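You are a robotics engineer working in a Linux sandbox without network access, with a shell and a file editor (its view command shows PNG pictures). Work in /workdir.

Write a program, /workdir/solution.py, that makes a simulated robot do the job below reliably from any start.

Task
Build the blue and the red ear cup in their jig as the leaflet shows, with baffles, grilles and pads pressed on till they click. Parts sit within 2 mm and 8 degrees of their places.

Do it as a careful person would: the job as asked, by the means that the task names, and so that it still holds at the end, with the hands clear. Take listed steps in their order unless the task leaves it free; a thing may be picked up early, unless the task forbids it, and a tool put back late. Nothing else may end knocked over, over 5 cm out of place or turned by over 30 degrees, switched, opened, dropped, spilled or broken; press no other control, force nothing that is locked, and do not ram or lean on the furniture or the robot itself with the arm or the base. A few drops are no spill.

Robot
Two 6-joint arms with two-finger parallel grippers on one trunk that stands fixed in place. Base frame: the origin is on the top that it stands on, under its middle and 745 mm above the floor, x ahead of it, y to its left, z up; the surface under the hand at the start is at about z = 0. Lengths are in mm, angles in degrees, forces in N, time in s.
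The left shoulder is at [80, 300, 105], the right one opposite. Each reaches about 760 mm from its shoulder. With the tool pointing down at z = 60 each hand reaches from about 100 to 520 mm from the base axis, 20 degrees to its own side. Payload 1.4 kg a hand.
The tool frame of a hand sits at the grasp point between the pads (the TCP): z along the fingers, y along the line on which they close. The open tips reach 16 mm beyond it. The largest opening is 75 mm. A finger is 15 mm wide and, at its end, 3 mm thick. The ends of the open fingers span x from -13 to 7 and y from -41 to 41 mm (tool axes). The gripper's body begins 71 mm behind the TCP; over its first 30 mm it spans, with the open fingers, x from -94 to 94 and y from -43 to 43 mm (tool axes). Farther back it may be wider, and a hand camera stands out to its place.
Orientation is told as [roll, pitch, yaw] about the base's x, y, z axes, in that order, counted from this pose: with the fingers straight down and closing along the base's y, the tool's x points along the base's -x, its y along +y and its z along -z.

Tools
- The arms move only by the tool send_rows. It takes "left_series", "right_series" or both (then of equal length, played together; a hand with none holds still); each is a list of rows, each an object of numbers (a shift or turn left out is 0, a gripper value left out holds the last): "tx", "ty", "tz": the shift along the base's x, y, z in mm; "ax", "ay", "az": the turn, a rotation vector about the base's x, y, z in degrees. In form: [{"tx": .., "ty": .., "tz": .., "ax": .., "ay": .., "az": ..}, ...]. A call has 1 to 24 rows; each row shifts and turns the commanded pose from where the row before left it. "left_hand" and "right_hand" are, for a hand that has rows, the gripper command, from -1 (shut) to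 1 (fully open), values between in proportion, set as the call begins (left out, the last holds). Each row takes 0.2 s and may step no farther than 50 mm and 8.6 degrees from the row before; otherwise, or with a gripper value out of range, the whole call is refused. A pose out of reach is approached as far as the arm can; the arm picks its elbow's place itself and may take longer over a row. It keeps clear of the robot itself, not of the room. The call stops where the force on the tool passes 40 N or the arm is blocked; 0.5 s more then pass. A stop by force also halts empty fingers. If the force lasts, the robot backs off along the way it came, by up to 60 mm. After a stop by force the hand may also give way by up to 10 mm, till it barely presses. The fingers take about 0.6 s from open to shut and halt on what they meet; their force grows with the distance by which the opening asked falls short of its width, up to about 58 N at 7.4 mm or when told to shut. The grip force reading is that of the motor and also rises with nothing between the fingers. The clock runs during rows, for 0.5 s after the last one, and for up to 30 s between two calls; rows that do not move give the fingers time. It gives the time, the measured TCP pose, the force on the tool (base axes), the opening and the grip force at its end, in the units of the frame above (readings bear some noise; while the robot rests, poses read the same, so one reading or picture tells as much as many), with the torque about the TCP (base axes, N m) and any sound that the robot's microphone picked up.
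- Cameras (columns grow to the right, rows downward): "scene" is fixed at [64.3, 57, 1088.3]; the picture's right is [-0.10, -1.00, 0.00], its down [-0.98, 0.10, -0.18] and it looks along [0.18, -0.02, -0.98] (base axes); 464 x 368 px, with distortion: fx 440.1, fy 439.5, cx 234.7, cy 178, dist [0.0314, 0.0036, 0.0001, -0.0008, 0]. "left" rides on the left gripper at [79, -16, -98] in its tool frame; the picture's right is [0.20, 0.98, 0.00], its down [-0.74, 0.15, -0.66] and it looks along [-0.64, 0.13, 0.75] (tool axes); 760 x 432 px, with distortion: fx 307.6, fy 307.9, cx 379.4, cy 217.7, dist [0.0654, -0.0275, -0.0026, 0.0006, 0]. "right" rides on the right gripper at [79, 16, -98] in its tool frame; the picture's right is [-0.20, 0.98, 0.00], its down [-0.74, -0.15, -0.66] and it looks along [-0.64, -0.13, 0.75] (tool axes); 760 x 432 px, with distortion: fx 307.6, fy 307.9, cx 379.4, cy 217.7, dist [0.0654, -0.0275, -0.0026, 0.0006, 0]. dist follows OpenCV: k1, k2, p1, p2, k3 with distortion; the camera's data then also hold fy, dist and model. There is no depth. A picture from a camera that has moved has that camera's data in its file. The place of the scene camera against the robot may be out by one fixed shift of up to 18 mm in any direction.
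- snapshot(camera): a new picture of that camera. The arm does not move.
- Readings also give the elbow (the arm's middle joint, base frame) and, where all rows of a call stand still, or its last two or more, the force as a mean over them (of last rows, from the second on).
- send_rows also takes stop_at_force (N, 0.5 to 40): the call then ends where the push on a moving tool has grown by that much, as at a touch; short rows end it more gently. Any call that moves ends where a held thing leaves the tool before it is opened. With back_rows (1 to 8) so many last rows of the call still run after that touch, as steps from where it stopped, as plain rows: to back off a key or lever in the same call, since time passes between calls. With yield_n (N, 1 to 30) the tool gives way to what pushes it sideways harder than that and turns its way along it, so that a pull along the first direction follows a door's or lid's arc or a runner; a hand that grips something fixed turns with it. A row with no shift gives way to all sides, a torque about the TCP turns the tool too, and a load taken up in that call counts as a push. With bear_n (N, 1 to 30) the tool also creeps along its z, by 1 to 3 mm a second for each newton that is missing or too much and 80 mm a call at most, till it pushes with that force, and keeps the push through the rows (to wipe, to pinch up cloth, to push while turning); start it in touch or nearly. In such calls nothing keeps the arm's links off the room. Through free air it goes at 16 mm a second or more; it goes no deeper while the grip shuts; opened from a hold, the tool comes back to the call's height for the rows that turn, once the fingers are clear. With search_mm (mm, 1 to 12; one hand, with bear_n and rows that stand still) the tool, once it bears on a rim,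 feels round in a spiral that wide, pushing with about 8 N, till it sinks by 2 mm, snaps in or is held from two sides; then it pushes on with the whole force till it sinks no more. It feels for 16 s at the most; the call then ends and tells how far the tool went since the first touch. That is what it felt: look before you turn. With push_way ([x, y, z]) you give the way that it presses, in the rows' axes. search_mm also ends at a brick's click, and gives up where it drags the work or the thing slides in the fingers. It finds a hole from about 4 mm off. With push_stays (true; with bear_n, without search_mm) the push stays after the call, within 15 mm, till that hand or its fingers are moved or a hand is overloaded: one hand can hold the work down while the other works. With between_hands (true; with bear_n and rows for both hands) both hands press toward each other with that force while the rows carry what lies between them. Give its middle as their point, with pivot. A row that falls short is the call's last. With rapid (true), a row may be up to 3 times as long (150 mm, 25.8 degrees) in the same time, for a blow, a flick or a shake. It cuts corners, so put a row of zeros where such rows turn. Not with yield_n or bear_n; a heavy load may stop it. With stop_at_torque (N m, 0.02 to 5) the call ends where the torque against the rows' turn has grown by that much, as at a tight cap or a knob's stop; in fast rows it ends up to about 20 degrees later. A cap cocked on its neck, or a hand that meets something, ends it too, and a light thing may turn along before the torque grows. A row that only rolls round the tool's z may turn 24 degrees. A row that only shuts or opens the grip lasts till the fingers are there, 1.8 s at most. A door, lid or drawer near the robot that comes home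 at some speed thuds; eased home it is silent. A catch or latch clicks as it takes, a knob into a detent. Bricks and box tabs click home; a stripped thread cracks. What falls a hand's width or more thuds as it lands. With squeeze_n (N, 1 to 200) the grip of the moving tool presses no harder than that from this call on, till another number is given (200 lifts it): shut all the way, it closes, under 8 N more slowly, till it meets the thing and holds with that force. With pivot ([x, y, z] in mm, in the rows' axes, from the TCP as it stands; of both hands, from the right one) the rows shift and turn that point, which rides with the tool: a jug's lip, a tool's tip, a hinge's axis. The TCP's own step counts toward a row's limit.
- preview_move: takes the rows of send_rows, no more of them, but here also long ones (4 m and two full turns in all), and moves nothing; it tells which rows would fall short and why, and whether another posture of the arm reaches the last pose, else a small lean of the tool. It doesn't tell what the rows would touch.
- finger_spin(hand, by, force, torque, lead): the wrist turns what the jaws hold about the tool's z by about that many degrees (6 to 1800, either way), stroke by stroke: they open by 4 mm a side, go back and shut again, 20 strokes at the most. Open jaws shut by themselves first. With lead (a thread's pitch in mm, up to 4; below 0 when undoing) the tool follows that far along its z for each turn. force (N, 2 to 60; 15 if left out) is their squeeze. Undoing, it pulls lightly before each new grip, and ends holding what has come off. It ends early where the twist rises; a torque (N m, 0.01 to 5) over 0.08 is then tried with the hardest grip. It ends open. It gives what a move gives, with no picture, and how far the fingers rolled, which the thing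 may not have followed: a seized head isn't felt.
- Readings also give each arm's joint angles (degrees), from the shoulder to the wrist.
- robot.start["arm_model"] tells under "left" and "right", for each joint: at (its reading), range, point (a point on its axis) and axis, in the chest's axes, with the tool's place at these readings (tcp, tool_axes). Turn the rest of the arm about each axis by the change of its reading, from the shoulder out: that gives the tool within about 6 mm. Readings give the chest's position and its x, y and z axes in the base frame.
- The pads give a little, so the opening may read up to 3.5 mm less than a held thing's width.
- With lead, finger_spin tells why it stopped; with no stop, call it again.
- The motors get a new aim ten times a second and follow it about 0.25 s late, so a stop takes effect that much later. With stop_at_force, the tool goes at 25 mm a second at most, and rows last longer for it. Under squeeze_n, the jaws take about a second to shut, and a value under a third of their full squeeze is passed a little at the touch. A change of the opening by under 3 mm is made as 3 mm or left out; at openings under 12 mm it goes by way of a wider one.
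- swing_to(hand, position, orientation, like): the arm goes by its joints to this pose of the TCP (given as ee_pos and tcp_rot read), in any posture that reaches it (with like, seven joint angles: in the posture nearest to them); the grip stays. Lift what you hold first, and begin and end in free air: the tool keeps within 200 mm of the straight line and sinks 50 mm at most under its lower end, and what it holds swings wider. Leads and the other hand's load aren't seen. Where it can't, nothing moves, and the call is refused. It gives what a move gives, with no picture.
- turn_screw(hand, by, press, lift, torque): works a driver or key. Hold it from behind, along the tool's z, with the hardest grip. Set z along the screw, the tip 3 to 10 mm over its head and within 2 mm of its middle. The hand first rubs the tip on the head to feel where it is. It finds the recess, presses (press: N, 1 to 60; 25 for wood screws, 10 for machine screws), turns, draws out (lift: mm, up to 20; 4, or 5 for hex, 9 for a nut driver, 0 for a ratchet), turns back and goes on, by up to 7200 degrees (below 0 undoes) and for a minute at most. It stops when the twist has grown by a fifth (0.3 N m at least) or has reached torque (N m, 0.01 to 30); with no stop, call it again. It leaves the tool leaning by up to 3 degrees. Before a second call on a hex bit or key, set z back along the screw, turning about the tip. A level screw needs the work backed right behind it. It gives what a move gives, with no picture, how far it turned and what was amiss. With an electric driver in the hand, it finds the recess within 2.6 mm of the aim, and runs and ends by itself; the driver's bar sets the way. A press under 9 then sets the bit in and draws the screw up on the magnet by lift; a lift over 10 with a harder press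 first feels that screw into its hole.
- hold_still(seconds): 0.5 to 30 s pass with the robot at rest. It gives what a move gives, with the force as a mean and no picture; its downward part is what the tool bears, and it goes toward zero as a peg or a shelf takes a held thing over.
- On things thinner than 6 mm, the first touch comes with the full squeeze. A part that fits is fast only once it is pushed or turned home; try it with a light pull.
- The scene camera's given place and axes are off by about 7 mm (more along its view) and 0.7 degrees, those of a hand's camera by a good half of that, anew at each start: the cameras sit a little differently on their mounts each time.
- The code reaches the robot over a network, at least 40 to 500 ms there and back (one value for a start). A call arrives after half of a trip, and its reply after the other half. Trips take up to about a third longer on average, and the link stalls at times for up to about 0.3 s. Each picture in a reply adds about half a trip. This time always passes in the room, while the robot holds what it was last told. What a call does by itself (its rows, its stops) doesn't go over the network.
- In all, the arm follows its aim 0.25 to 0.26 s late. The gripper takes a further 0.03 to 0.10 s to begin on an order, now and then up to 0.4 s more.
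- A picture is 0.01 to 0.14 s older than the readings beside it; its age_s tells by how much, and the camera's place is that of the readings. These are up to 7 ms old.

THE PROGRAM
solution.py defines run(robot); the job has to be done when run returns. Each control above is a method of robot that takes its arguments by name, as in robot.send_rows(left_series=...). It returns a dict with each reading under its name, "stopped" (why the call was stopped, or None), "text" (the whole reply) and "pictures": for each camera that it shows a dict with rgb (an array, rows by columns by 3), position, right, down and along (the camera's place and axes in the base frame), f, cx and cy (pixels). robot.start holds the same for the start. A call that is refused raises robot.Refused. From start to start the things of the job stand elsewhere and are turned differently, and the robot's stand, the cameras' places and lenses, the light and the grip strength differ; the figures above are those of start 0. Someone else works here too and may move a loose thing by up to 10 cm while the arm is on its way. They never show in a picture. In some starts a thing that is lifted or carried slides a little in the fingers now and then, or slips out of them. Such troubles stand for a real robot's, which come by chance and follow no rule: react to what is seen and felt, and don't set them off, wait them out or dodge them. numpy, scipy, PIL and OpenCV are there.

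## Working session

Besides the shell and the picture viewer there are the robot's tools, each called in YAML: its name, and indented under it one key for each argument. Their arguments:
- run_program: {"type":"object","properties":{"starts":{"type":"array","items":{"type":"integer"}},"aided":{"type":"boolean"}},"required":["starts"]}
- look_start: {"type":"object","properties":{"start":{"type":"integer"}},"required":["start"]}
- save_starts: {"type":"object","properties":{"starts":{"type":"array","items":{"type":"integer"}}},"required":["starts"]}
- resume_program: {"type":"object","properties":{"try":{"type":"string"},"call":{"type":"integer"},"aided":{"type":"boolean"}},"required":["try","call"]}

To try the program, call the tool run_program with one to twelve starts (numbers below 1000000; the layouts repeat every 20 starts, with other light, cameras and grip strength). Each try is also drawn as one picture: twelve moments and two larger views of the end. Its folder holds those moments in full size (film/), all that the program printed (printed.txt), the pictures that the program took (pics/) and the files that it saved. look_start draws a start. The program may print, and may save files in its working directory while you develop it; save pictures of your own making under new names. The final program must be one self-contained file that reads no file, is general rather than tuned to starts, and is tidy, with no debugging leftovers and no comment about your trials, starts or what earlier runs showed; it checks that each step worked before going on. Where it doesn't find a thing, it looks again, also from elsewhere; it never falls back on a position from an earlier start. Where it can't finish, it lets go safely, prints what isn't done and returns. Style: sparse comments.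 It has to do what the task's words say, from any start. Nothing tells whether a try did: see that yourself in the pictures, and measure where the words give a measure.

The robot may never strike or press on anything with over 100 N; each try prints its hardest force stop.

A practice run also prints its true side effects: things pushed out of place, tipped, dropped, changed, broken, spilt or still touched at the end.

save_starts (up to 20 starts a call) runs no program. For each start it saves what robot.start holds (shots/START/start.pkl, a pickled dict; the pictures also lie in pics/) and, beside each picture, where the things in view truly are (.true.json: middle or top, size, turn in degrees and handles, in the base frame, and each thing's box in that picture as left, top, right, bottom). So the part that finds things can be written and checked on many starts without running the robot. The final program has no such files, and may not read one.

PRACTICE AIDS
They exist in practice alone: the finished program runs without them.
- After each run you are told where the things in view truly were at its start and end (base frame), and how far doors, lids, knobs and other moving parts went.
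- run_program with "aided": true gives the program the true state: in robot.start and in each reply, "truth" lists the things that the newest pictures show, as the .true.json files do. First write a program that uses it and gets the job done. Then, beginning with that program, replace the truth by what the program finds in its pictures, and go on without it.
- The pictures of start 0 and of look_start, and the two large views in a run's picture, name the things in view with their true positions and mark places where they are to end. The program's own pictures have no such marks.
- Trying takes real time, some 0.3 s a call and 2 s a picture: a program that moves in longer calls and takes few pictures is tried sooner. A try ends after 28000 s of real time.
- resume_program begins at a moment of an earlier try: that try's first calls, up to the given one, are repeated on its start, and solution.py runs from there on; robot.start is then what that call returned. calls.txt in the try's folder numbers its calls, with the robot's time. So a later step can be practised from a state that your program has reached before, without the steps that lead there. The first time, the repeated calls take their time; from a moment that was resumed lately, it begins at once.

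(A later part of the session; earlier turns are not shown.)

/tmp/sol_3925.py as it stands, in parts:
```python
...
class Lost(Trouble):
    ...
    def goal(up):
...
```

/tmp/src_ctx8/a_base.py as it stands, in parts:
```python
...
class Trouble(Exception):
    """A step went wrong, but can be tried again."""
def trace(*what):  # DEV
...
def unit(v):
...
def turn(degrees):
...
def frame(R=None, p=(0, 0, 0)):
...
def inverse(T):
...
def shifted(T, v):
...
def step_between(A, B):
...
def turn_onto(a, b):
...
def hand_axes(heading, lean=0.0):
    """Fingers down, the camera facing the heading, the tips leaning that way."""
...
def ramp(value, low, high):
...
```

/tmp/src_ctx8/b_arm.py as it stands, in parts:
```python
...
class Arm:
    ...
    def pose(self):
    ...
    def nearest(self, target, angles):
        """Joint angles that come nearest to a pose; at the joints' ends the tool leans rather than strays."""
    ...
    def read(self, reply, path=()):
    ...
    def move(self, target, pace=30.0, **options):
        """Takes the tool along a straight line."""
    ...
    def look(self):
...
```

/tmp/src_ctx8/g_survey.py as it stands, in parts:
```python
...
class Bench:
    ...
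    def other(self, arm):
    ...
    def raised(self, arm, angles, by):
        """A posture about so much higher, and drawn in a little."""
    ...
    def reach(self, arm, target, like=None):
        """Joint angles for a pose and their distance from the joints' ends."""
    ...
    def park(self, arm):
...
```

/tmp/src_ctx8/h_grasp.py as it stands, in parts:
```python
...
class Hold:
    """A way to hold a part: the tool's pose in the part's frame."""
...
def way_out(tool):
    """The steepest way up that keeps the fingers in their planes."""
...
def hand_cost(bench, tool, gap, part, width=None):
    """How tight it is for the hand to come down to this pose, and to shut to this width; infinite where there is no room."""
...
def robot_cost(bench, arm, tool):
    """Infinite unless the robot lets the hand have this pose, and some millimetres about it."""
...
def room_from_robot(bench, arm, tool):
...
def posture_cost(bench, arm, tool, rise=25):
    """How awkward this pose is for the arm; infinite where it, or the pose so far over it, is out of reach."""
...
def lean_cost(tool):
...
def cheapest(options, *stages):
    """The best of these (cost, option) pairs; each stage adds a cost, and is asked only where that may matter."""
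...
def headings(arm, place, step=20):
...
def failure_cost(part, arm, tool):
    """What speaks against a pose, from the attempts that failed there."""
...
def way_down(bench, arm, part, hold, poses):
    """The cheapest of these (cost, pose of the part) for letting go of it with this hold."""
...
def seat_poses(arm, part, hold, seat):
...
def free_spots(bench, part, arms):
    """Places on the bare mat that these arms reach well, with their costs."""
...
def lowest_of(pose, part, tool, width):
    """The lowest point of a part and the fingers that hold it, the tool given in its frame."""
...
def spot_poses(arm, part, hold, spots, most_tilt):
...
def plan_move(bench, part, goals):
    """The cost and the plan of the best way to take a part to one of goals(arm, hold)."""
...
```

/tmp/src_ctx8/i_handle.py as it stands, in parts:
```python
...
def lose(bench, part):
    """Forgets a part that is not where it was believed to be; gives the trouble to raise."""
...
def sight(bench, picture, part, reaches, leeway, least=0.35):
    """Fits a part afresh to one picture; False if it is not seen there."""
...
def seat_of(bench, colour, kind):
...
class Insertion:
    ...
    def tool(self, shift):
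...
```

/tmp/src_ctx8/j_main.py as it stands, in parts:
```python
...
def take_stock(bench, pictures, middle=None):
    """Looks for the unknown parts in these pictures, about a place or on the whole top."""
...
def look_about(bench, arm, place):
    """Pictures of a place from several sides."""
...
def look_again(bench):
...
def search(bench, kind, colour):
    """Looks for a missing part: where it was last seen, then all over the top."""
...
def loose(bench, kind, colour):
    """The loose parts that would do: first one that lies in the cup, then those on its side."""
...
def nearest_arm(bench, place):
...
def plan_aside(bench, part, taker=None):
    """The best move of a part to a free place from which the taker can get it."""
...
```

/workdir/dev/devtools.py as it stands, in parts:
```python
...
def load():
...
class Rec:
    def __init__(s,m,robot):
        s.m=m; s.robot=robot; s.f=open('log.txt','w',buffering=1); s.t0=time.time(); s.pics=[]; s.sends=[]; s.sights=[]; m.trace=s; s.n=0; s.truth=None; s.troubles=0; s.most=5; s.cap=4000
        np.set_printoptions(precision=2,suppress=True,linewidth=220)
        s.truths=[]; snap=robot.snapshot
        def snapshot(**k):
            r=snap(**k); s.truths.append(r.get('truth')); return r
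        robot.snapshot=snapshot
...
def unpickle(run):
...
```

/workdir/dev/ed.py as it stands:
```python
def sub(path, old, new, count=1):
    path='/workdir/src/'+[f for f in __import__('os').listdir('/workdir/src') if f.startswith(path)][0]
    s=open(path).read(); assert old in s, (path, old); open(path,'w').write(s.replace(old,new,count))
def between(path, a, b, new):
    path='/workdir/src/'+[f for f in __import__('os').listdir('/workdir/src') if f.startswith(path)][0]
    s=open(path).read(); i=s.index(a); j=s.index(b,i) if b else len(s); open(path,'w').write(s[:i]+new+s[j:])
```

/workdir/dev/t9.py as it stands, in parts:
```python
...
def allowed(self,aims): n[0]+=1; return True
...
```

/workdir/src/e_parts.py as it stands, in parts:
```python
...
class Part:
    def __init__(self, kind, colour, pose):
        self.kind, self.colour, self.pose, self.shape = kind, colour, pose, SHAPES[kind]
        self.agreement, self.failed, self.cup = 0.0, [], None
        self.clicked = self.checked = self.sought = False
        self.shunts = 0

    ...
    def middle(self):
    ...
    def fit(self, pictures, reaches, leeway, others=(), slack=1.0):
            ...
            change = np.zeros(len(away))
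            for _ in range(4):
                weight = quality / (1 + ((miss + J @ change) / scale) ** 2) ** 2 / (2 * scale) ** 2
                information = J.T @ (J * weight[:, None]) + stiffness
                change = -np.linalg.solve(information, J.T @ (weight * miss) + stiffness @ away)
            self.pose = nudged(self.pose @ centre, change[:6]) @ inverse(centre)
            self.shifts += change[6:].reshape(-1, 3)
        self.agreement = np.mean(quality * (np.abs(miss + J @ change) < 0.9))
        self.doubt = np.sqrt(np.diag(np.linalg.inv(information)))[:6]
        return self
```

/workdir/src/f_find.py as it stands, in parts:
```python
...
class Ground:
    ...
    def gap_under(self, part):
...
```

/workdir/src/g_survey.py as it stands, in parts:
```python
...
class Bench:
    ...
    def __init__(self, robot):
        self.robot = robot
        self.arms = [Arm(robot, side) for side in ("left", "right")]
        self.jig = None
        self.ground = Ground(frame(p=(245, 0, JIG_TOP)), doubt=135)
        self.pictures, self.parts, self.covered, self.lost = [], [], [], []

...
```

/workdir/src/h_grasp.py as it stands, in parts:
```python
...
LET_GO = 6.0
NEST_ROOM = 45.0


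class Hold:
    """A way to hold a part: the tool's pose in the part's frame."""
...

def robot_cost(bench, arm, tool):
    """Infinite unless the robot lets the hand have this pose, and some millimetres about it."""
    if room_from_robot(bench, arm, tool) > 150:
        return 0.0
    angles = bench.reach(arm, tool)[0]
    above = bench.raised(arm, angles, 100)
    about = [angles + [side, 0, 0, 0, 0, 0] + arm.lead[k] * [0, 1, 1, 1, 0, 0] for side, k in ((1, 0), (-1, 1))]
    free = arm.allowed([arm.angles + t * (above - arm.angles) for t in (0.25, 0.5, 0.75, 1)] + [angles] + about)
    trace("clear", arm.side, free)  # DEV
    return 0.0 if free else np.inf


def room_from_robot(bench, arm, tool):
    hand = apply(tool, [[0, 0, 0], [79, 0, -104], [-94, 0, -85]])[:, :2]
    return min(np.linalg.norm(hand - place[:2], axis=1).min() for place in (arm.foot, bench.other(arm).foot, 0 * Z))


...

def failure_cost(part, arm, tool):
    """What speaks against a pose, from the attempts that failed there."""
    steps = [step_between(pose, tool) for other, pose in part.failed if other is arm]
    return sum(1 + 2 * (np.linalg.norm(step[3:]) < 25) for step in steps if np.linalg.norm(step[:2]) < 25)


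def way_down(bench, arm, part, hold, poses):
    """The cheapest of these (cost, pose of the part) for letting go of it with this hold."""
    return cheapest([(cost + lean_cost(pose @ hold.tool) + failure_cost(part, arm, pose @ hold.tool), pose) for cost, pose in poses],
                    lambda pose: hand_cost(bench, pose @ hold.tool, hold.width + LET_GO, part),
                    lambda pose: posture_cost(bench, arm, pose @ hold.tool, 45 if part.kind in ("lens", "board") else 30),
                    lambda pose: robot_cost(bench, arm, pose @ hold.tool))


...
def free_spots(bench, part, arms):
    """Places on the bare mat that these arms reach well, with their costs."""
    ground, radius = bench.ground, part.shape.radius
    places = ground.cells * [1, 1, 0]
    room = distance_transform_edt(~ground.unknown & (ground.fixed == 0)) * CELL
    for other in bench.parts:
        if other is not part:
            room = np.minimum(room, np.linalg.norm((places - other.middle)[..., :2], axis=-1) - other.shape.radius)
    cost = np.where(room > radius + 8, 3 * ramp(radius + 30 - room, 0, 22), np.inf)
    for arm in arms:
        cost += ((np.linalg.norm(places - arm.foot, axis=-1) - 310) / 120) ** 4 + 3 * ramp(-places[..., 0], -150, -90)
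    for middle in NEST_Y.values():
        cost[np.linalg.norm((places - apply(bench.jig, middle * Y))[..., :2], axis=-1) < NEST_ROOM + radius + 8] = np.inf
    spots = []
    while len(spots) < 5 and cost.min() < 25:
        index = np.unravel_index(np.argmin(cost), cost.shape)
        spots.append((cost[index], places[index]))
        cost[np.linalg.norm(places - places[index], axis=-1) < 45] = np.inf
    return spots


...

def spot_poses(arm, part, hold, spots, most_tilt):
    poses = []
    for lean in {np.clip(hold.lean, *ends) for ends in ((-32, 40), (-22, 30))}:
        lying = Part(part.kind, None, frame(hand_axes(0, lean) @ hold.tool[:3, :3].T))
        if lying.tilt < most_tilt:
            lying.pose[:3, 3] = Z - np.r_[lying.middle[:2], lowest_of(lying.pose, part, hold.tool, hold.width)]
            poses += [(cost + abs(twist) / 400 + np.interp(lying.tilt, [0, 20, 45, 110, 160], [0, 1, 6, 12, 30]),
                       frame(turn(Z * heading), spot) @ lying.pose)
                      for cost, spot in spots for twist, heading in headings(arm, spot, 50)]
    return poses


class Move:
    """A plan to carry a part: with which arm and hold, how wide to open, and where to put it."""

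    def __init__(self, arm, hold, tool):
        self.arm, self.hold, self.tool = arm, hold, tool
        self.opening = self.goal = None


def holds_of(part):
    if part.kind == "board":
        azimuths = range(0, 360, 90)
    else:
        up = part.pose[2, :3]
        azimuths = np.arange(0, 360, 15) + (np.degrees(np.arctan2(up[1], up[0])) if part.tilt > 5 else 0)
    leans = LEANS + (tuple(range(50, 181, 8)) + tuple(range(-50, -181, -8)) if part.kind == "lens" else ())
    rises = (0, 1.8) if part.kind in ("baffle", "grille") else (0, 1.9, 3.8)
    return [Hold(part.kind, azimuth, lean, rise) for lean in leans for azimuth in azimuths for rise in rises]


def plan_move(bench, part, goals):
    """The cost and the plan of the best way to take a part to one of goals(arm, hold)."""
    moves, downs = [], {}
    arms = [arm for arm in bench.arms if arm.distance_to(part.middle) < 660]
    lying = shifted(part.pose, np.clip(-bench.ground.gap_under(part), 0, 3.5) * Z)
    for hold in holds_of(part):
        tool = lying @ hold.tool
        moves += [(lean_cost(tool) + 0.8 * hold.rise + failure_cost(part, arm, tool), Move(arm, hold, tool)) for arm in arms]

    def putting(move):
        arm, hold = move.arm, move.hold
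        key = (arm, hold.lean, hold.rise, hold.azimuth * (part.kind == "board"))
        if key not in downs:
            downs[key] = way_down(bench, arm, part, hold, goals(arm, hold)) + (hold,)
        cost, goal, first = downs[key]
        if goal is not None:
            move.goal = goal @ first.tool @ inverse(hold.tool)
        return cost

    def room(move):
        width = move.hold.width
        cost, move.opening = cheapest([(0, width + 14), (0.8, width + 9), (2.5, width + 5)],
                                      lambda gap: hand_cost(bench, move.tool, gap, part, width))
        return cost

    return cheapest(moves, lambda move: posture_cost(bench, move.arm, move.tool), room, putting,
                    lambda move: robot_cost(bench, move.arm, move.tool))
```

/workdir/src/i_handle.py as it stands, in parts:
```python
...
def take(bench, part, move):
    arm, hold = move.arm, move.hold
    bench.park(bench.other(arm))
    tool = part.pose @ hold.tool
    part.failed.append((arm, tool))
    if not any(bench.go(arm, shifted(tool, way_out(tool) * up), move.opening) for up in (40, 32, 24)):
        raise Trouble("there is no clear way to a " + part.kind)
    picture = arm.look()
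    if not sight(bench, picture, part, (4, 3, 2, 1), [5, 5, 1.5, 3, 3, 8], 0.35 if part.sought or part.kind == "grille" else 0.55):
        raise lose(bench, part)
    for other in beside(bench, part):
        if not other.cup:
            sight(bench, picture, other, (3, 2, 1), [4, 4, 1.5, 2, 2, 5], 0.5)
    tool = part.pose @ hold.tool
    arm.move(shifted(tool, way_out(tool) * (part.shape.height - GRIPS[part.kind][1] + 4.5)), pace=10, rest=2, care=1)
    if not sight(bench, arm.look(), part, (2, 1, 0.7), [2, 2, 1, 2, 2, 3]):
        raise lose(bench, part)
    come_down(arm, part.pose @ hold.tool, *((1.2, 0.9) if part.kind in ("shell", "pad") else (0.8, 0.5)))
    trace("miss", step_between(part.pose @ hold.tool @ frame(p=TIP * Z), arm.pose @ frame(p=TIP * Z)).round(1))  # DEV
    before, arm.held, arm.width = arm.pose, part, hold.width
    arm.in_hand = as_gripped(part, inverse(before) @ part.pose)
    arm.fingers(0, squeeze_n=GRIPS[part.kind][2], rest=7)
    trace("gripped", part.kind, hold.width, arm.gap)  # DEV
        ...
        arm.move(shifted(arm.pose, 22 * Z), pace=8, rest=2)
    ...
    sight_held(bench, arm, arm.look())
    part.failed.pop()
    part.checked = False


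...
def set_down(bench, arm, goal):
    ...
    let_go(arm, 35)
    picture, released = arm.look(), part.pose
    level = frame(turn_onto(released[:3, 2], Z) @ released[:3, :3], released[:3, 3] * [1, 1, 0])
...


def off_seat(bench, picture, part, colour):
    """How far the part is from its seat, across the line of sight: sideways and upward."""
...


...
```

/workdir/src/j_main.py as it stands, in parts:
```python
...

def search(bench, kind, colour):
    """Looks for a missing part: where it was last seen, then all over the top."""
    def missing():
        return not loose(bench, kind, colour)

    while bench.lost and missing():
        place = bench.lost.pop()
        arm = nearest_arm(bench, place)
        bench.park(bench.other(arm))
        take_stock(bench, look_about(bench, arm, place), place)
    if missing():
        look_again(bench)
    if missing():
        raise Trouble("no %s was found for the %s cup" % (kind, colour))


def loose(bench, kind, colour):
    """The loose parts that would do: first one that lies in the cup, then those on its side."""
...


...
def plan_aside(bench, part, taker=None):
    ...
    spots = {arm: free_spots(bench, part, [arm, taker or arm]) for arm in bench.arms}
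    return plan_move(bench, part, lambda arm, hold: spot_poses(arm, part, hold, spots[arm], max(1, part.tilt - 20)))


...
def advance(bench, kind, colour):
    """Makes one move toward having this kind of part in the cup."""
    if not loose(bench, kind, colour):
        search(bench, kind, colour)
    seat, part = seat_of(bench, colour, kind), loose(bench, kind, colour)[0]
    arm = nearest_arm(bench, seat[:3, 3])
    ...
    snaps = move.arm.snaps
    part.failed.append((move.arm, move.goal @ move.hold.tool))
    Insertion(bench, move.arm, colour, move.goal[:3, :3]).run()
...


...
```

```bash
cd /workdir; PYTHONPATH=dev python - <<'EOF'
from ed import *
between('h','def spot_poses','class Move','''def spot_poses(arm, part, hold, spots, most_tilt):
    """Ways to set a part down: as nearly upright as the hand can lean, or else upside down."""
    poses, turned_over = [], (hold.lean + 360) % 360 - 180
    for lean in {np.clip(hold.lean, *ends) for ends in ((-34, 41), (-22, 30))} | {np.clip(turned_over, -34, 41)}:
        lying = Part(part.kind, None, frame(hand_axes(0, lean) @ hold.tool[:3, :3].T))
        if lying.tilt < most_tilt:
            lying.pose[:3, 3] = Z - np.r_[lying.middle[:2], lowest_of(lying.pose, part, hold.tool, hold.width)]
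            poses += [(cost + abs(twist) / 400 + np.interp(lying.tilt, *TILT_COSTS), frame(turn(Z * heading), spot) @ lying.pose)
                      for cost, spot in spots for twist, heading in headings(arm, spot, 50)]
    return poses


''')
sub('h','''NEST_ROOM = 45.0
''','''NEST_ROOM = 45.0
# What is left to do for a lens that is let go at a tilt: up to 108 degrees it falls on its side, beyond that on its face.
TILT_COSTS = ([0, 20, 45, 108, 112, 172, 177], [0, 1, 6, 12, 45, 45, 28])
''')
sub('h','tuple(range(50, 181, 8)) + tuple(range(-50, -181, -8))','tuple(range(50, 181, 6)) + tuple(range(-50, -181, -6))')
sub('h','''    cost = np.where(room > radius + 8, 3 * ramp(radius + 30 - room, 0, 22), np.inf)
''','''    cost = np.where(room > radius + 8, 3 * ramp(radius + 30 - room, 0, 22), np.inf)
    if part.tilt > 60:
        cost += 8 * ramp(-room, -120, -20)
''')
between('h','def robot_cost','def room_from_robot','''def robot_cost(bench, arm, tool, rise=40):
    """Infinite unless the robot lets the hand come down to this pose, with some millimetres to spare."""
    if room_from_robot(bench, arm, tool) > 160:
        return 0.0
    angles, inward = bench.reach(arm, tool)[0], unit((arm.foot - tool[:3, 3]) * [1, 1, 0])
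    above = bench.raised(arm, angles, 100)
    aims = [arm.angles + t * (above - arm.angles) for t in (0.25, 0.5, 0.75, 1)]
    for up in np.linspace(rise, 0, 4):
        over = arm.nearest(shifted(tool, way_out(tool) * up + 2.5 * inward), angles)
        aims += [over + [side, 0, 0, 0, 0, 0] + arm.lead[k] * [0, 1, 1, 1, 0, 0] for side, k in ((1, 0), (1, 1), (-1, 1), (-1, 0))]
    free = arm.allowed(aims)
    trace("clear", arm.side, free)  # DEV
    return 0.0 if free else np.inf


''')
between('i','''    picture, released = arm.look(), part.pose''','def off_seat','''    if part.tilt < 12:
        part.pose = frame(turn_onto(part.pose[:3, 2], Z) @ part.pose[:3, :3], part.pose[:3, 3] * [1, 1, 0])
    if 12 < part.tilt < 172 or not sight(bench, arm.look(), part, (5, 3, 2, 1), [4, 4, 2, 8, 8, 8], 0.55):
        lose(bench, part)


''')
sub('j','max(1, part.tilt - 20)))','part.tilt + 4))')
EOF
cat dev/t9.py; cat dev/stub.py
```

```text
"""planning offline, previews assumed fine"""
import sys; sys.path.insert(0,'/workdir/dev')
import devtools as D, numpy as np, time
np.set_printoptions(precision=1,suppress=True,linewidth=220)
m=D.load(); d=D.unpickle('025_start41'); b=d['bench']; n=[0]
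def allowed(self,aims): n[0]+=1; return True
m.Arm.allowed=allowed
b.parts=D.truth_parts(m,D.layout_truth(1)); b.covered=[]
for p in b.parts: b.ground.account_for(p)
for p in b.parts:
    colour=p.colour or ('blue' if p.middle[1]>0 else 'red'); seat=m.seat_of(b,colour,p.kind); t=time.time(); n[0]=0
    c,mv=m.plan_move(b,p,lambda arm,hold:m.seat_poses(arm,p,hold,seat)); t1=time.time()
    c2,mv2=m.plan_aside(b,p,m.nearest_arm(b,seat[:3,3]))
    print(p.kind,p.middle,round(c,1),mv and (mv.arm.side,mv.hold.azimuth,mv.hold.lean,mv.hold.rise,mv.opening),'%.1fs'%(t1-t),round(c2,1),mv2 and mv2.goal[:3,3],'%.1fs'%(time.time()-t1),n)
import sys; sys.path.insert(0,'/workdir/dev')
import devtools, traceback
def run(robot):
    m=devtools.load(); rec=devtools.Rec(m,robot)
    try: m.run(robot)
    except Exception: rec('EXC',traceback.format_exc()); print('EXC')
    rec.save(rec.bench)
```

```bash
cd /workdir; PYTHONPATH=dev python - <<'EOF'
from ed import *
between('j','def search','def loose','''def search(bench, kind, colour):
    """Looks for lost parts where they were last seen, and for a missing one all over the top."""
    while bench.lost:
        place = bench.lost.pop()
        arm = nearest_arm(bench, place)
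        bench.park(bench.other(arm))
        take_stock(bench, look_about(bench, arm, place), place)
    if not loose(bench, kind, colour):
        look_again(bench)
    if not loose(bench, kind, colour):
        raise Trouble("no %s was found for the %s cup" % (kind, colour))


''')
sub('j','''    if not loose(bench, kind, colour):
        search(bench, kind, colour)
''','''    search(bench, kind, colour)
''')
EOF
cat > dev/t9.py <<'EOF'
"""planning offline, previews assumed fine"""
import sys; sys.path.insert(0,'/workdir/dev')
import devtools as D, numpy as np, time
np.set_printoptions(precision=1,suppress=True,linewidth=220)
m=D.load(); d=D.unpickle('029_start58'); b=d['bench']; n=[0]
def allowed(self,aims): n[0]+=1; return True
m.Arm.allowed=allowed
b.parts=[p for p in b.parts if p.kind!='lens']
p=m.Part('lens',None,m.frame(m.turn([180,0,0]),[171,109,11])); b.parts.append(p)
seat=m.seat_of(b,'red','lens')
for i in range(5):
    t=time.time(); n[0]=0
    c,mv=m.plan_move(b,p,lambda arm,hold:m.seat_poses(arm,p,hold,seat)); t1=time.time()
    if c<6: print('insert',c); break
    c2,mv2=m.plan_aside(b,p,m.nearest_arm(b,seat[:3,3]))
    print(p.middle,round(p.tilt),round(c,1),'%.1fs'%(t1-t),round(c2,1),mv2 and (mv2.arm.side,mv2.hold.azimuth,mv2.hold.lean,mv2.hold.rise,mv2.opening,mv2.goal[:3,3],m.Part('lens',None,mv2.goal).tilt),'%.1fs'%(time.time()-t1),n)
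    p.pose=mv2.goal; z=p.pose[:3,2]; mid=p.middle
    to=-m.Z if p.tilt>116 else m.unit(z*[1,1,0]) if p.tilt>60 else m.Z
    R=m.turn_onto(z,to)@p.pose[:3,:3]; p.pose=m.frame(R,mid-R[:,2]*5.5); p.pose[2,3]-=b.ground.gap_under(p)
EOF
python dev/t9.py
```

```text
[171.  109.    5.5] 180 inf 6.8s 33.8 ('left', np.float64(270.0), -176, 3.8, 32, array([382. , 558.6,  12. ]), np.float64(179.99988540334746)) 7.7s [7]
[382.  558.6   5.5] 180 inf 3.2s 33.9 ('left', np.float64(243.76868628477743), -176, 3.8, 32, array([382. , 558.6,  12. ]), np.float64(179.99988540334746)) 3.8s [0]
[382.  558.6   5.5] 180 inf 3.4s 33.9 ('left', np.float64(217.53737257007242), -176, 3.8, 32, array([382. , 558.6,  12. ]), np.float64(179.99988540334746)) 3.9s [0]
[382.  558.6   5.5] 180 inf 3.2s 33.9 ('left', np.float64(191.30605885480605), -176, 3.8, 32, array([382. , 558.6,  12. ]), np.float64(179.99988540334746)) 3.8s [0]
[382.  558.6   5.5] 180 inf 3.2s 33.9 ('left', np.float64(165.07474513947193), -176, 3.8, 32, array([382. , 558.6,  12. ]), np.float64(179.99988540334746)) 3.8s [0]
```

```bash
cd /workdir; cat > /tmp/t.py <<'EOF'
exec(open('/workdir/dev/t9.py').read().split('seat=m')[0])
p.pose[:2,3]=[382,500]; arm=b.arms[0]
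print(arm.limits)
spots=m.free_spots(b,p,[arm,b.arms[1]]); print(spots); spots=m.free_spots(b,p,[arm,arm]); print(spots)
for lean in (146,152,-140,-146):
  for rise in (0,1.9,3.8):
    out=[]
    for az in range(0,360,30):
        h=m.Hold('lens',az,lean,rise); T=p.pose@h.tool
        out.append('%.1f/%.1f'%(m.posture_cost(b,arm,T),m.hand_cost(b,T,32,p,18)))
    print(lean,rise,round(m.lean_cost(T),1),*out)
    print('   ',m.way_down(b,arm,p,h,m.spot_poses(arm,p,h,spots,184))[0])
EOF
python /tmp/t.py
```

```text
[[-148.  -88.    2.  -88.    2. -118.]
 [ 173.  118.  175.   88.  178.  118.]]
[(np.float64(5.7600012243468885), array([150. ,   0.6,   0. ])), (np.float64(5.799568582204601), array([150. ,  46.6,   0. ])), (np.float64(6.356656291643278), array([150. ,  92.6,   0. ])), (np.float64(6.407987263336851), array([356. , -17.4,   0. ])), (np.float64(6.434957117959211), array([150. , -45.4,   0. ]))]
[(np.float64(2.0451295438511354), array([382. , 558.6,   0. ])), (np.float64(2.25559880697707), array([150. , 574.6,   0. ])), (np.float64(2.8840200655973933), array([150. , 504.6,   0. ])), (np.float64(3.49262298902378), array([120. , 540.6,   0. ])), (np.float64(3.7043296346592856), array([350. , 526.6,   0. ]))]
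146 0 2.4 inf/inf inf/inf inf/inf inf/inf inf/inf inf/inf inf/inf inf/inf 0.6/inf 1.3/inf inf/inf inf/inf
    16.38661659131473
146 1.9 2.4 inf/inf inf/inf inf/inf inf/inf inf/inf inf/inf inf/inf inf/inf 0.6/inf 1.2/inf inf/inf inf/inf
    16.386940578338724
146 3.8 2.4 inf/inf inf/inf inf/inf inf/inf inf/inf inf/inf inf/inf inf/inf 0.6/inf 1.2/inf inf/inf inf/inf
    16.38725847754985
152 0 1.7 inf/inf inf/inf inf/inf inf/inf inf/inf inf/inf inf/inf inf/inf 0.6/inf 1.4/inf inf/inf inf/inf
    32.65921911339737
152 1.9 1.7 inf/inf inf/inf inf/inf inf/inf inf/inf inf/inf inf/inf inf/inf 0.6/inf 1.3/inf inf/inf inf/inf
    32.658032027234945
152 3.8 1.7 inf/inf inf/inf inf/inf inf/inf inf/inf inf/inf inf/inf inf/inf 0.6/inf 1.3/inf inf/inf inf/inf
    32.656853512507354
-140 0 2.4 inf/inf inf/inf 1.2/inf 0.4/inf 0.2/inf 0.1/inf 0.2/inf 0.5/inf inf/inf inf/inf inf/inf inf/inf
    17.150582391126495
-140 1.9 2.4 inf/inf inf/inf 1.2/inf 0.4/inf 0.2/inf 0.1/inf 0.2/inf 0.5/inf inf/inf inf/inf inf/inf inf/inf
    17.151094410209144
-140 3.8 2.4 inf/inf inf/inf 1.2/inf 0.4/inf 0.2/inf 0.1/inf 0.2/inf 0.5/inf inf/inf inf/inf inf/inf inf/inf
    17.151692260351613
-146 0 1.7 inf/inf inf/inf 1.0/inf 0.4/inf 0.2/inf 0.1/inf 0.2/inf 0.5/inf 1.2/inf inf/inf inf/inf inf/inf
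    31.81728092517353
-146 1.9 1.7 inf/inf inf/inf 1.0/inf 0.4/inf 0.2/inf 0.1/inf 0.2/inf 0.5/inf 1.2/inf inf/inf inf/inf inf/inf
    31.81776862741809
-146 3.8 1.7 inf/inf inf/inf 1.0/inf 0.4/inf 0.2/inf 0.1/inf 0.2/inf 0.5/inf 1.3/inf inf/inf inf/inf inf/inf
    31.8182596881755
```

```bash
cd /workdir; PYTHONPATH=dev python - <<'EOF'
from ed import *
between('h','''        R = hand_axes(azimuth, lean)
''','def way_out','''        R, slant = hand_axes(azimuth, lean), (lean + 90) % 180 - 90
        along = 3.5 * np.clip(slant / 25, -1, 1)
        anchor, corner = [along, 0, TIP], (6.3 - abs(along)) * abs(np.sin(np.radians(slant)))
        if abs(lean) < 50:
            height = tips + rise + corner
        elif abs(lean) > 130:
            height = SHAPES[kind].height - 1.5 - rise - corner
        else:
            anchor, height = [0, 0, TIP - 5 + rise], SHAPES[kind].height * 0.64
        self.tool = frame(R, Z * height - R @ anchor)


''')
EOF
python dev/t9.py
```

```text
[171.  109.    5.5] 180 inf 7.0s 19.7 ('left', np.float64(285.0), 146, 0, 32, array([377.9, 555.3,  12.6]), np.float64(104.99999999996929)) 9.6s [34]
[382.  558.6   8.8] 90 inf 1.4s 12.5 ('left', np.float64(285.0), 104, 0, 32, array([377.9, 555.3,   8.9]), np.float64(74.00000000003287)) 2.0s [0]
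[382.  558.6   8.8] 90 inf 1.4s 12.5 ('left', np.float64(285.0), 104, 0, 32, array([377.9, 555.3,   8.9]), np.float64(74.00000000003287)) 2.0s [0]
[382.  558.6   8.8] 90 inf 1.4s 12.5 ('left', np.float64(285.0), 104, 0, 32, array([377.9, 555.3,   8.9]), np.float64(74.00000000003287)) 2.0s [0]
[382.  558.6   8.8] 90 inf 1.4s 12.5 ('left', np.float64(285.0), 104, 0, 32, array([377.9, 555.3,   8.9]), np.float64(74.00000000003287)) 2.0s [0]
```

```bash
cd /workdir; cat > /tmp/t.py <<'EOF'
exec(open('/workdir/dev/t9.py').read().split('seat=m')[0])
arm=b.arms[0]
for lean in (-34,-28,-22,-14,34,41):
  for dist in (180,220,260,300,340,380,420,460):
    out=[]
    for tw in (0,15,30,45,60,75,90,105):
        T=m.frame(m.hand_axes(tw,lean)); T[:3,3]=arm.foot+[dist,0,4]-16*T[:3,2]
        a,mg=b.reach(arm,T); out.append('%5.0f'%mg)
    print(lean,dist,*out)
EOF
python /tmp/t.py
```

```text
-34 180    13    13    15    17    21    25    30    32
-34 220     8     8    10    14    19    24    31    38
-34 260     1     2     5     9    15    22    31    40
-34 300    -7    -5    -2     3    11    19    29    41
-34 340   -19   -17   -12    -4     5    15    27    40
-34 380   -99   -99   -99   -19    -4     9    23    37
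-34 420   -99   -99   -99   -99   -99     1    18    34
-34 460   -99   -99   -99   -99   -99   -99    10    30
-28 180    17    17    19    21    24    28    32    31
-28 220    13    13    15    18    22    27    33    37
-28 260     8     8    11    14    20    26    33    41
-28 300     1     2     5     9    16    23    32    40
-28 340    -9    -7    -3     3    10    19    29    36
-28 380   -99   -99   -20    -8     3    14    26    34
-28 420   -99   -99   -99   -99   -11     6    21    32
-28 460   -99   -99   -99   -99   -99   -12    13    30
-22 180    22    22    23    25    27    30    34    31
-22 220    18    19    20    23    26    30    35    37
-22 260    14    14    16    20    24    29    35    39
-22 300     8     9    11    15    20    27    34    36
-22 340     0     1     4     9    16    23    31    33
-22 380   -13   -11    -6     1     9    18    27    31
-22 420   -99   -99   -99   -99    -1    11    22    29
-22 460   -99   -99   -99   -99   -99    -1    15    27
-14 180    27    28    28    30    31    33    35    30
-14 220    25    26    27    28    31    34    37    37
-14 260    22    22    24    26    29    33    37    34
-14 300    18    18    20    23    26    31    35    31
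-14 340    12    12    14    18    22    27    33    29
-14 380     3     4     7    11    17    23    29    27
-14 420   -99   -99    -7     1     9    16    24    26
-14 460   -99   -99   -99   -99   -99     7    17    25
34 180    14    15    17    21    26    21     5    -9
34 220    18    19    22    26    32    26     9    -6
34 260    24    25    28    33    39    29    12    -4
34 300    31    32    35    40    46    31    14    -2
34 340    40    41    44    49    52    33    16    -1
34 380    48    50    53    58    50    35    17     0
34 420    58    59    63    59    48    34    18     1
34 460    69    70    65    56    44    29    13    -4
41 180     9    10    13    19    25    12    -4   -17
41 220    12    13    17    23    30    18     1   -13
41 260    17    19    22    29    36    23     5   -10
41 300    24    25    29    36    44    26     8    -8
41 340    32    33    37    44    49    29    10    -6
41 380    40    42    46    53    51    31    12    -5
41 420    50    51    55    58    52    33    13    -4
41 460    60    61    66    58    49    30    10   -14
```

```bash
cd /workdir; PYTHONPATH=dev python - <<'EOF'
from ed import *
sub('h','''def way_down(''','''def righting_cost(bench, arm, part, pose):
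    """For a lens that falls on its side from this pose: how hard it will be to take it so that it can be stood up."""
    if abs(pose[2, 2]) > 0.5:
        return 0.0
    centre = frame(p=Z * part.shape.height / 2)
    R = turn_onto(pose[:3, 2], pose[:3, 2] * [1, 1, 0]) @ pose[:3, :3]
    fallen = frame(R, np.r_[(pose @ centre)[:2, 3], part.shape.radius]) @ inverse(centre)
    holds = [Hold(part.kind, np.degrees(np.arctan2(R[2, 1], R[2, 0])) + side, lean) for side in (0, 180) for lean in (56, -50)]
    return min(20, cheapest([(0, fallen @ hold.tool) for hold in holds], lean_cost, lambda tool: posture_cost(bench, arm, tool),
                            lambda tool: hand_cost(bench, tool, holds[0].width + 14, part))[0])


def way_down(''')
sub('h','''                    lambda pose: robot_cost(bench, arm, pose @ hold.tool))''','''                    lambda pose: righting_cost(bench, arm, part, pose),
                    lambda pose: robot_cost(bench, arm, pose @ hold.tool))''')
sub('h','TILT_COSTS = ([0, 20, 45, 108, 112, 172, 177], [0, 1, 6, 12, 45, 45, 28])','TILT_COSTS = ([0, 20, 45, 55, 60, 108, 112, 172, 177], [0, 1, 5, 8, 12, 12, 50, 50, 35])')
sub('h','headings(arm, spot, 50)]','headings(arm, spot, 33)]')
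EOF
python dev/t9.py
```

```text
[171.  109.    5.5] 180 inf 6.7s 24.8 ('left', np.float64(315.0), -140, 0, 32, array([144.9, 506. ,  12.8]), np.float64(105.99999999996712)) 11.4s [36]
[150.  504.6   8.7] 90 inf 1.8s 7.9 ('left', np.float64(135.0), 62, 0, 32, array([380.4, 557.4,   2.7]), np.float64(21.00000000029856)) 13.6s [0]
insert 3.687704701898814
```

```bash
cd /workdir; python dev/lg.py 029_start60 -f "plan aside lens" -k "TROUBLE|plan|found|sight lens|fit lens" -w 200 | head -14;  python dev/lg.py 029_start60 -f "plan pad" -k "TROUBLE|plan|rests|sunk|press|aim" -w 200 | head -50; python dev/ins.py 029_start60
```

```text
plan aside lens [306. -37. 14.] ('left', (285), 4, array([180., 14., 1.]))
 sight lens pic 44 agr 0.87 at [307.5 -36.9 13.6] tilt 0.6 moved [1.4 0.2 -0.3] TRUE [306.0, -36.0, 13.0] t0 y-8.0
 sight lens pic 45 agr 0.19 at [306.9 -37.3 13.6] tilt 0.4 moved [-0.7 -0.4 0.] TRUE [306.0, -36.0, 13.0] t0 y-8.0
TROUBLE a lens is not where it was
plan shell blue [412. 142. 19.] 0.4 ('left', (330), 4)
plan shell red [526. -395. 14.] 1.4 ('right', (345), 13)
plan lens blue [450. -257. 9.] 13.3 ('right', (50.96), 40)
plan aside lens [450. -257. 9.] ('right', (20.96), 50, array([149., -2., 3.]))
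 sight lens pic 68 agr 0.74 at [450.4 -256.7 9.] tilt 41.6 moved [0.8 0.2 0.4] TRUE [448.0, -256.0, 8.0] t43 y19.0
 sight lens pic 69 agr 0.67 at [450.1 -257.1 9.] tilt 41.4 moved [-0.3 -0.4 -0.] TRUE [448.0, -256.0, 8.0] t43 y19.0
 sight lens pic 70 agr 0.81 at [449.5 -258.5 28.5] tilt 41.9 moved [0.4 0. 0.2] TRUE [447.0, -257.0, 28.0] t43 y20.0
 sight lens pic 70 agr 0.87 at [449.1 -258.4 28.8] tilt 42.6 moved [-0. 0.1 0.6] TRUE [447.0, -257.0, 28.0] t43 y20.0
 sight lens pic 71 agr 0.87 at [147.8 -1.1 30.2] tilt 21.1 moved [0.1 0.2 0.] TRUE [148.0, 0.0, 30.0] t22 y89.0
 sight lens pic 71 agr 0.90 at [148.1 -0.5 30.] tilt 20.0 moved [0.3 0.8 -0.2] TRUE [148.0, 0.0, 30.0] t22 y89.0
plan pad blue [447. 28. 9.] 0.8 ('left', (285), 4)
aim [0. 0. -0.] [0.43 -0.46 0.] 9.32 0.1
aim [0. 0. -0.] [0.19 -0.05 0.] 9.39 0.1
sunk pad 0 [0.23 -0.31 4.14] 6.1
rests pad [1. 0.14 2.51] 0.9 -0.43 3.6 0
rests pad [1.18 1.34 1.65] 0.9 -0.51 4.04 0
rests pad [-0.59 -0.2 1.05] 0.2 0.55 1.37 0
press 2 [0.5 0.7 -0.1 0.9 0.8 0.1] [-0.3 1.2 3.3]
press 4 [0.4 0.1 -0. 0.7 0.8 0.1] [2. -2.7 9.1]
rests pad [0.06 -0.43 1.52] 0.1 -0.11 2.34 0
rests pad [1.77 0.05 1.6] 0.4 -1.17 3.57 0
rests pad [1.84 1.69 1.55] 0.7 -0.64 4.91 0
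press 4 [-1. -0.1 -0.9 0.3 1.2 0.6] [-0.9 -0.2 8.6]
press 8 [-1.4 -0.3 -0.7 0.2 1.3 0.6] [2.7 -3.8 15.4]
press 12 [-1.9 -0.5 -1.1 0.2 1.5 0.6] [0.5 -2.3 19.4]
rests pad [1.57 1.68 0.95] 1.1 -0.65 4.55 0
rests pad [-0.43 0.16 0.96] 0.3 0.45 0.67 0
rests pad [0.75 0.57 1.38] 0.2 -0.9 1.73 0
press 5 [-1.3 -0.1 -0.5 0.5 0.7 -0.8] [1.7 -2.1 10.1]
press 10 [-1.5 -0.2 -0.8 0.6 0.7 -0.8] [0.1 0. 16.7]
press 15 [-1.2 -0.4 -2.4 0.6 0.8 -0.8] [-2.3 1.6 20.3]
rests pad [0.39 -0.07 0.17] 0.2 -0.19 0.93 0
plan pad red [423. -130. 9.] 0.6 ('right', (30), 4)
aim [0. 0. 0.] [-0.02 0.68 0.] 9.4 0.4
aim [0. 0. 0.] [-0.2 0.36 0.] 9.37 0.3
sunk pad 0 [-0.48 -0.58 1.14] 1.4
rests pad [0.22 -0.52 1.02] 0.2 0.58 0.88 0
press 5 [-0.7 -0.5 0.9 -0.4 0.4 -0.1] [1.4 0.9 10.5]
press 10 [-0.8 -0.7 0.9 -0.4 0.4 -0.1] [-0.5 0.5 15.7]
press 15 [-0.7 -0.5 0.3 -0.4 0.4 -0.1] [1.2 1.7 23.9]
rests pad [0.48 0.18 0.41] 0.1 0.08 1.29 0
029_start60
 aside lens l !a lens is not where it was 33s
 shell blue l h0.5 r(-0.3,0.3,t0) 48s
 shell red r h-0.9 r(0.2,-1.5,t1) 51s
 lens blue r 0s
 aside lens r 29s
 lens blue l S f0.1 h0.5 r(0.1,0.3,t0) 63s
 lens red r f-0.9 h0.6 r(0.3,1.0,t0) 49s
 board blue l S f1.0 h-0.1 r(-0.3,1.6,t0) 72s
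 board red r f0.7 h-0.1 r(0.5,-0.6,t0) 49s
 baffle blue l h1.2 r(0.1,1.9,t0) <snap 17> r(0.2,0.8,t0) 61s
 baffle red r h2.0 r(-0.1,0.1,t2) <snap 29> r(0.3,-1.4,t0) 66s
 driver blue l S f-0.8 h1.0 r(-0.5,0.5,t0) 52s
 driver red r f0.1 h0.8 r(0.5,0.4,t0) 72s
 grille blue l h2.4 r(-0.1,1.8,t0) <snap 27> r(0.0,0.6,t0) 59s
 grille red r h1.4 r(0.2,1.3,t0) <snap 30> r(-0.0,0.9,t0) 63s
 pad blue l S S h4.1t6 r(-0.4,3.6,t1) r(-0.5,4.0,t1) r(0.6,1.4,t0) r(-0.1,2.3,t0) r(-1.2,3.6,t0) r(-0.6,4.9,t1) r(-0.7,4.5,t1) r(0.5,0.7,t0) r(-0.9,1.7,t0) <snap 20> r(-0.2,0.9,t0) 108s
 pad red r S h1.1 r(0.6,0.9,t0) <snap 24> r(0.1,1.3,t0) 60s end 1082
```

```bash
cd /workdir; PYTHONPATH=dev python - <<'EOF'
from ed import *
between('h','def failure_cost','def righting_cost','''def failure_cost(bench, part, arm, tool):
    """What speaks against a pose, from the attempts that failed there."""
    steps = [step_between(pose, tool) for kind, other, pose in bench.failed if other is arm and kind == part.kind]
    return sum(1 + 2 * (np.linalg.norm(step[3:]) < 25) for step in steps if np.linalg.norm(step[:2]) < 25)


''')
sub('h','failure_cost(part, arm, pose @ hold.tool)','failure_cost(bench, part, arm, pose @ hold.tool)')
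sub('h','failure_cost(part, arm, tool), Move','failure_cost(bench, part, arm, tool), Move')
sub('e','self.agreement, self.failed, self.cup = 0.0, [], None','self.agreement, self.cup = 0.0, None')
sub('e','''        self.doubt = np.sqrt(np.diag(np.linalg.inv(information)))[:6]
''','')
sub('g','self.pictures, self.parts, self.covered, self.lost = [], [], [], []','self.pictures, self.parts, self.covered, self.lost, self.failed = [], [], [], [], []')
sub('i','part.failed.append((arm, tool))','bench.failed.append((part.kind, arm, tool))')
sub('i','part.failed.pop()','bench.failed.pop()')
sub('j','part.failed.append((move.arm, move.goal @ move.hold.tool))','bench.failed.append((kind, move.arm, move.goal @ move.hold.tool))')
sub('i','''    if not sight(bench, arm.look(), part, (2, 1, 0.7), [2, 2, 1, 2, 2, 3]):
''','''    if not sight(bench, arm.look(), part, (2, 1, 0.7), [2, 2, 1, 2, 2, 3]) and part.agreement < 0.15:
''')
EOF
grep -n "\.failed\|doubt" src/*.py dev/ins.py | head -20; sed -i 's/s.most=5;/s.most=7;/' dev/devtools.py; cp dev/stub.py solution.py; python dev/t9.py
```

```text
src/f_find.py:60:    def __init__(self, jig, pictures=(), doubt=0.0):
src/f_find.py:81:        self.fixed[(np.abs(v) > TABLE_HALF - 4 - doubt) | (u > TABLE_DEPTH - 4)] = 900
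src/g_survey.py:30:        self.ground = Ground(frame(p=(245, 0, JIG_TOP)), doubt=135)
src/g_survey.py:31:        self.pictures, self.parts, self.covered, self.lost, self.failed = [], [], [], [], []
src/g_survey.py:163:    bench.ground = Ground(bench.jig, doubt=10)
src/h_grasp.py:116:    steps = [step_between(pose, tool) for kind, other, pose in bench.failed if other is arm and kind == part.kind]
src/i_handle.py:123:    bench.failed.append((part.kind, arm, tool))
src/i_handle.py:149:    bench.failed.pop()
src/j_main.py:123:    bench.failed.append((kind, move.arm, move.goal @ move.hold.tool))
Traceback (most recent call last):
  File "/workdir/dev/t9.py", line 13, in <module>
    c,mv=m.plan_move(b,p,lambda arm,hold:m.seat_poses(arm,p,hold,seat)); t1=time.time()
         ~~~~~~~~~~~^^^^^^^^^^^^^^^^^^^^^^^^^^^^^^^^^^^^^^^^^^^^^^^^^^^
  File "/tmp/sol_8843.py", line 1622, in plan_move
    moves += [(lean_cost(tool) + 0.8 * hold.rise + failure_cost(bench, part, arm, tool), Move(arm, hold, tool)) for arm in arms]
                                                   ~~~~~~~~~~~~^^^^^^^^^^^^^^^^^^^^^^^^
  File "/tmp/sol_8843.py", line 1520, in failure_cost
    steps = [step_between(pose, tool) for kind, other, pose in bench.failed if other is arm and kind == part.kind]
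                                                               ^^^^^^^^^^^^
AttributeError: 'Bench' object has no attribute 'failed'. Did you mean: 'raised'?
```

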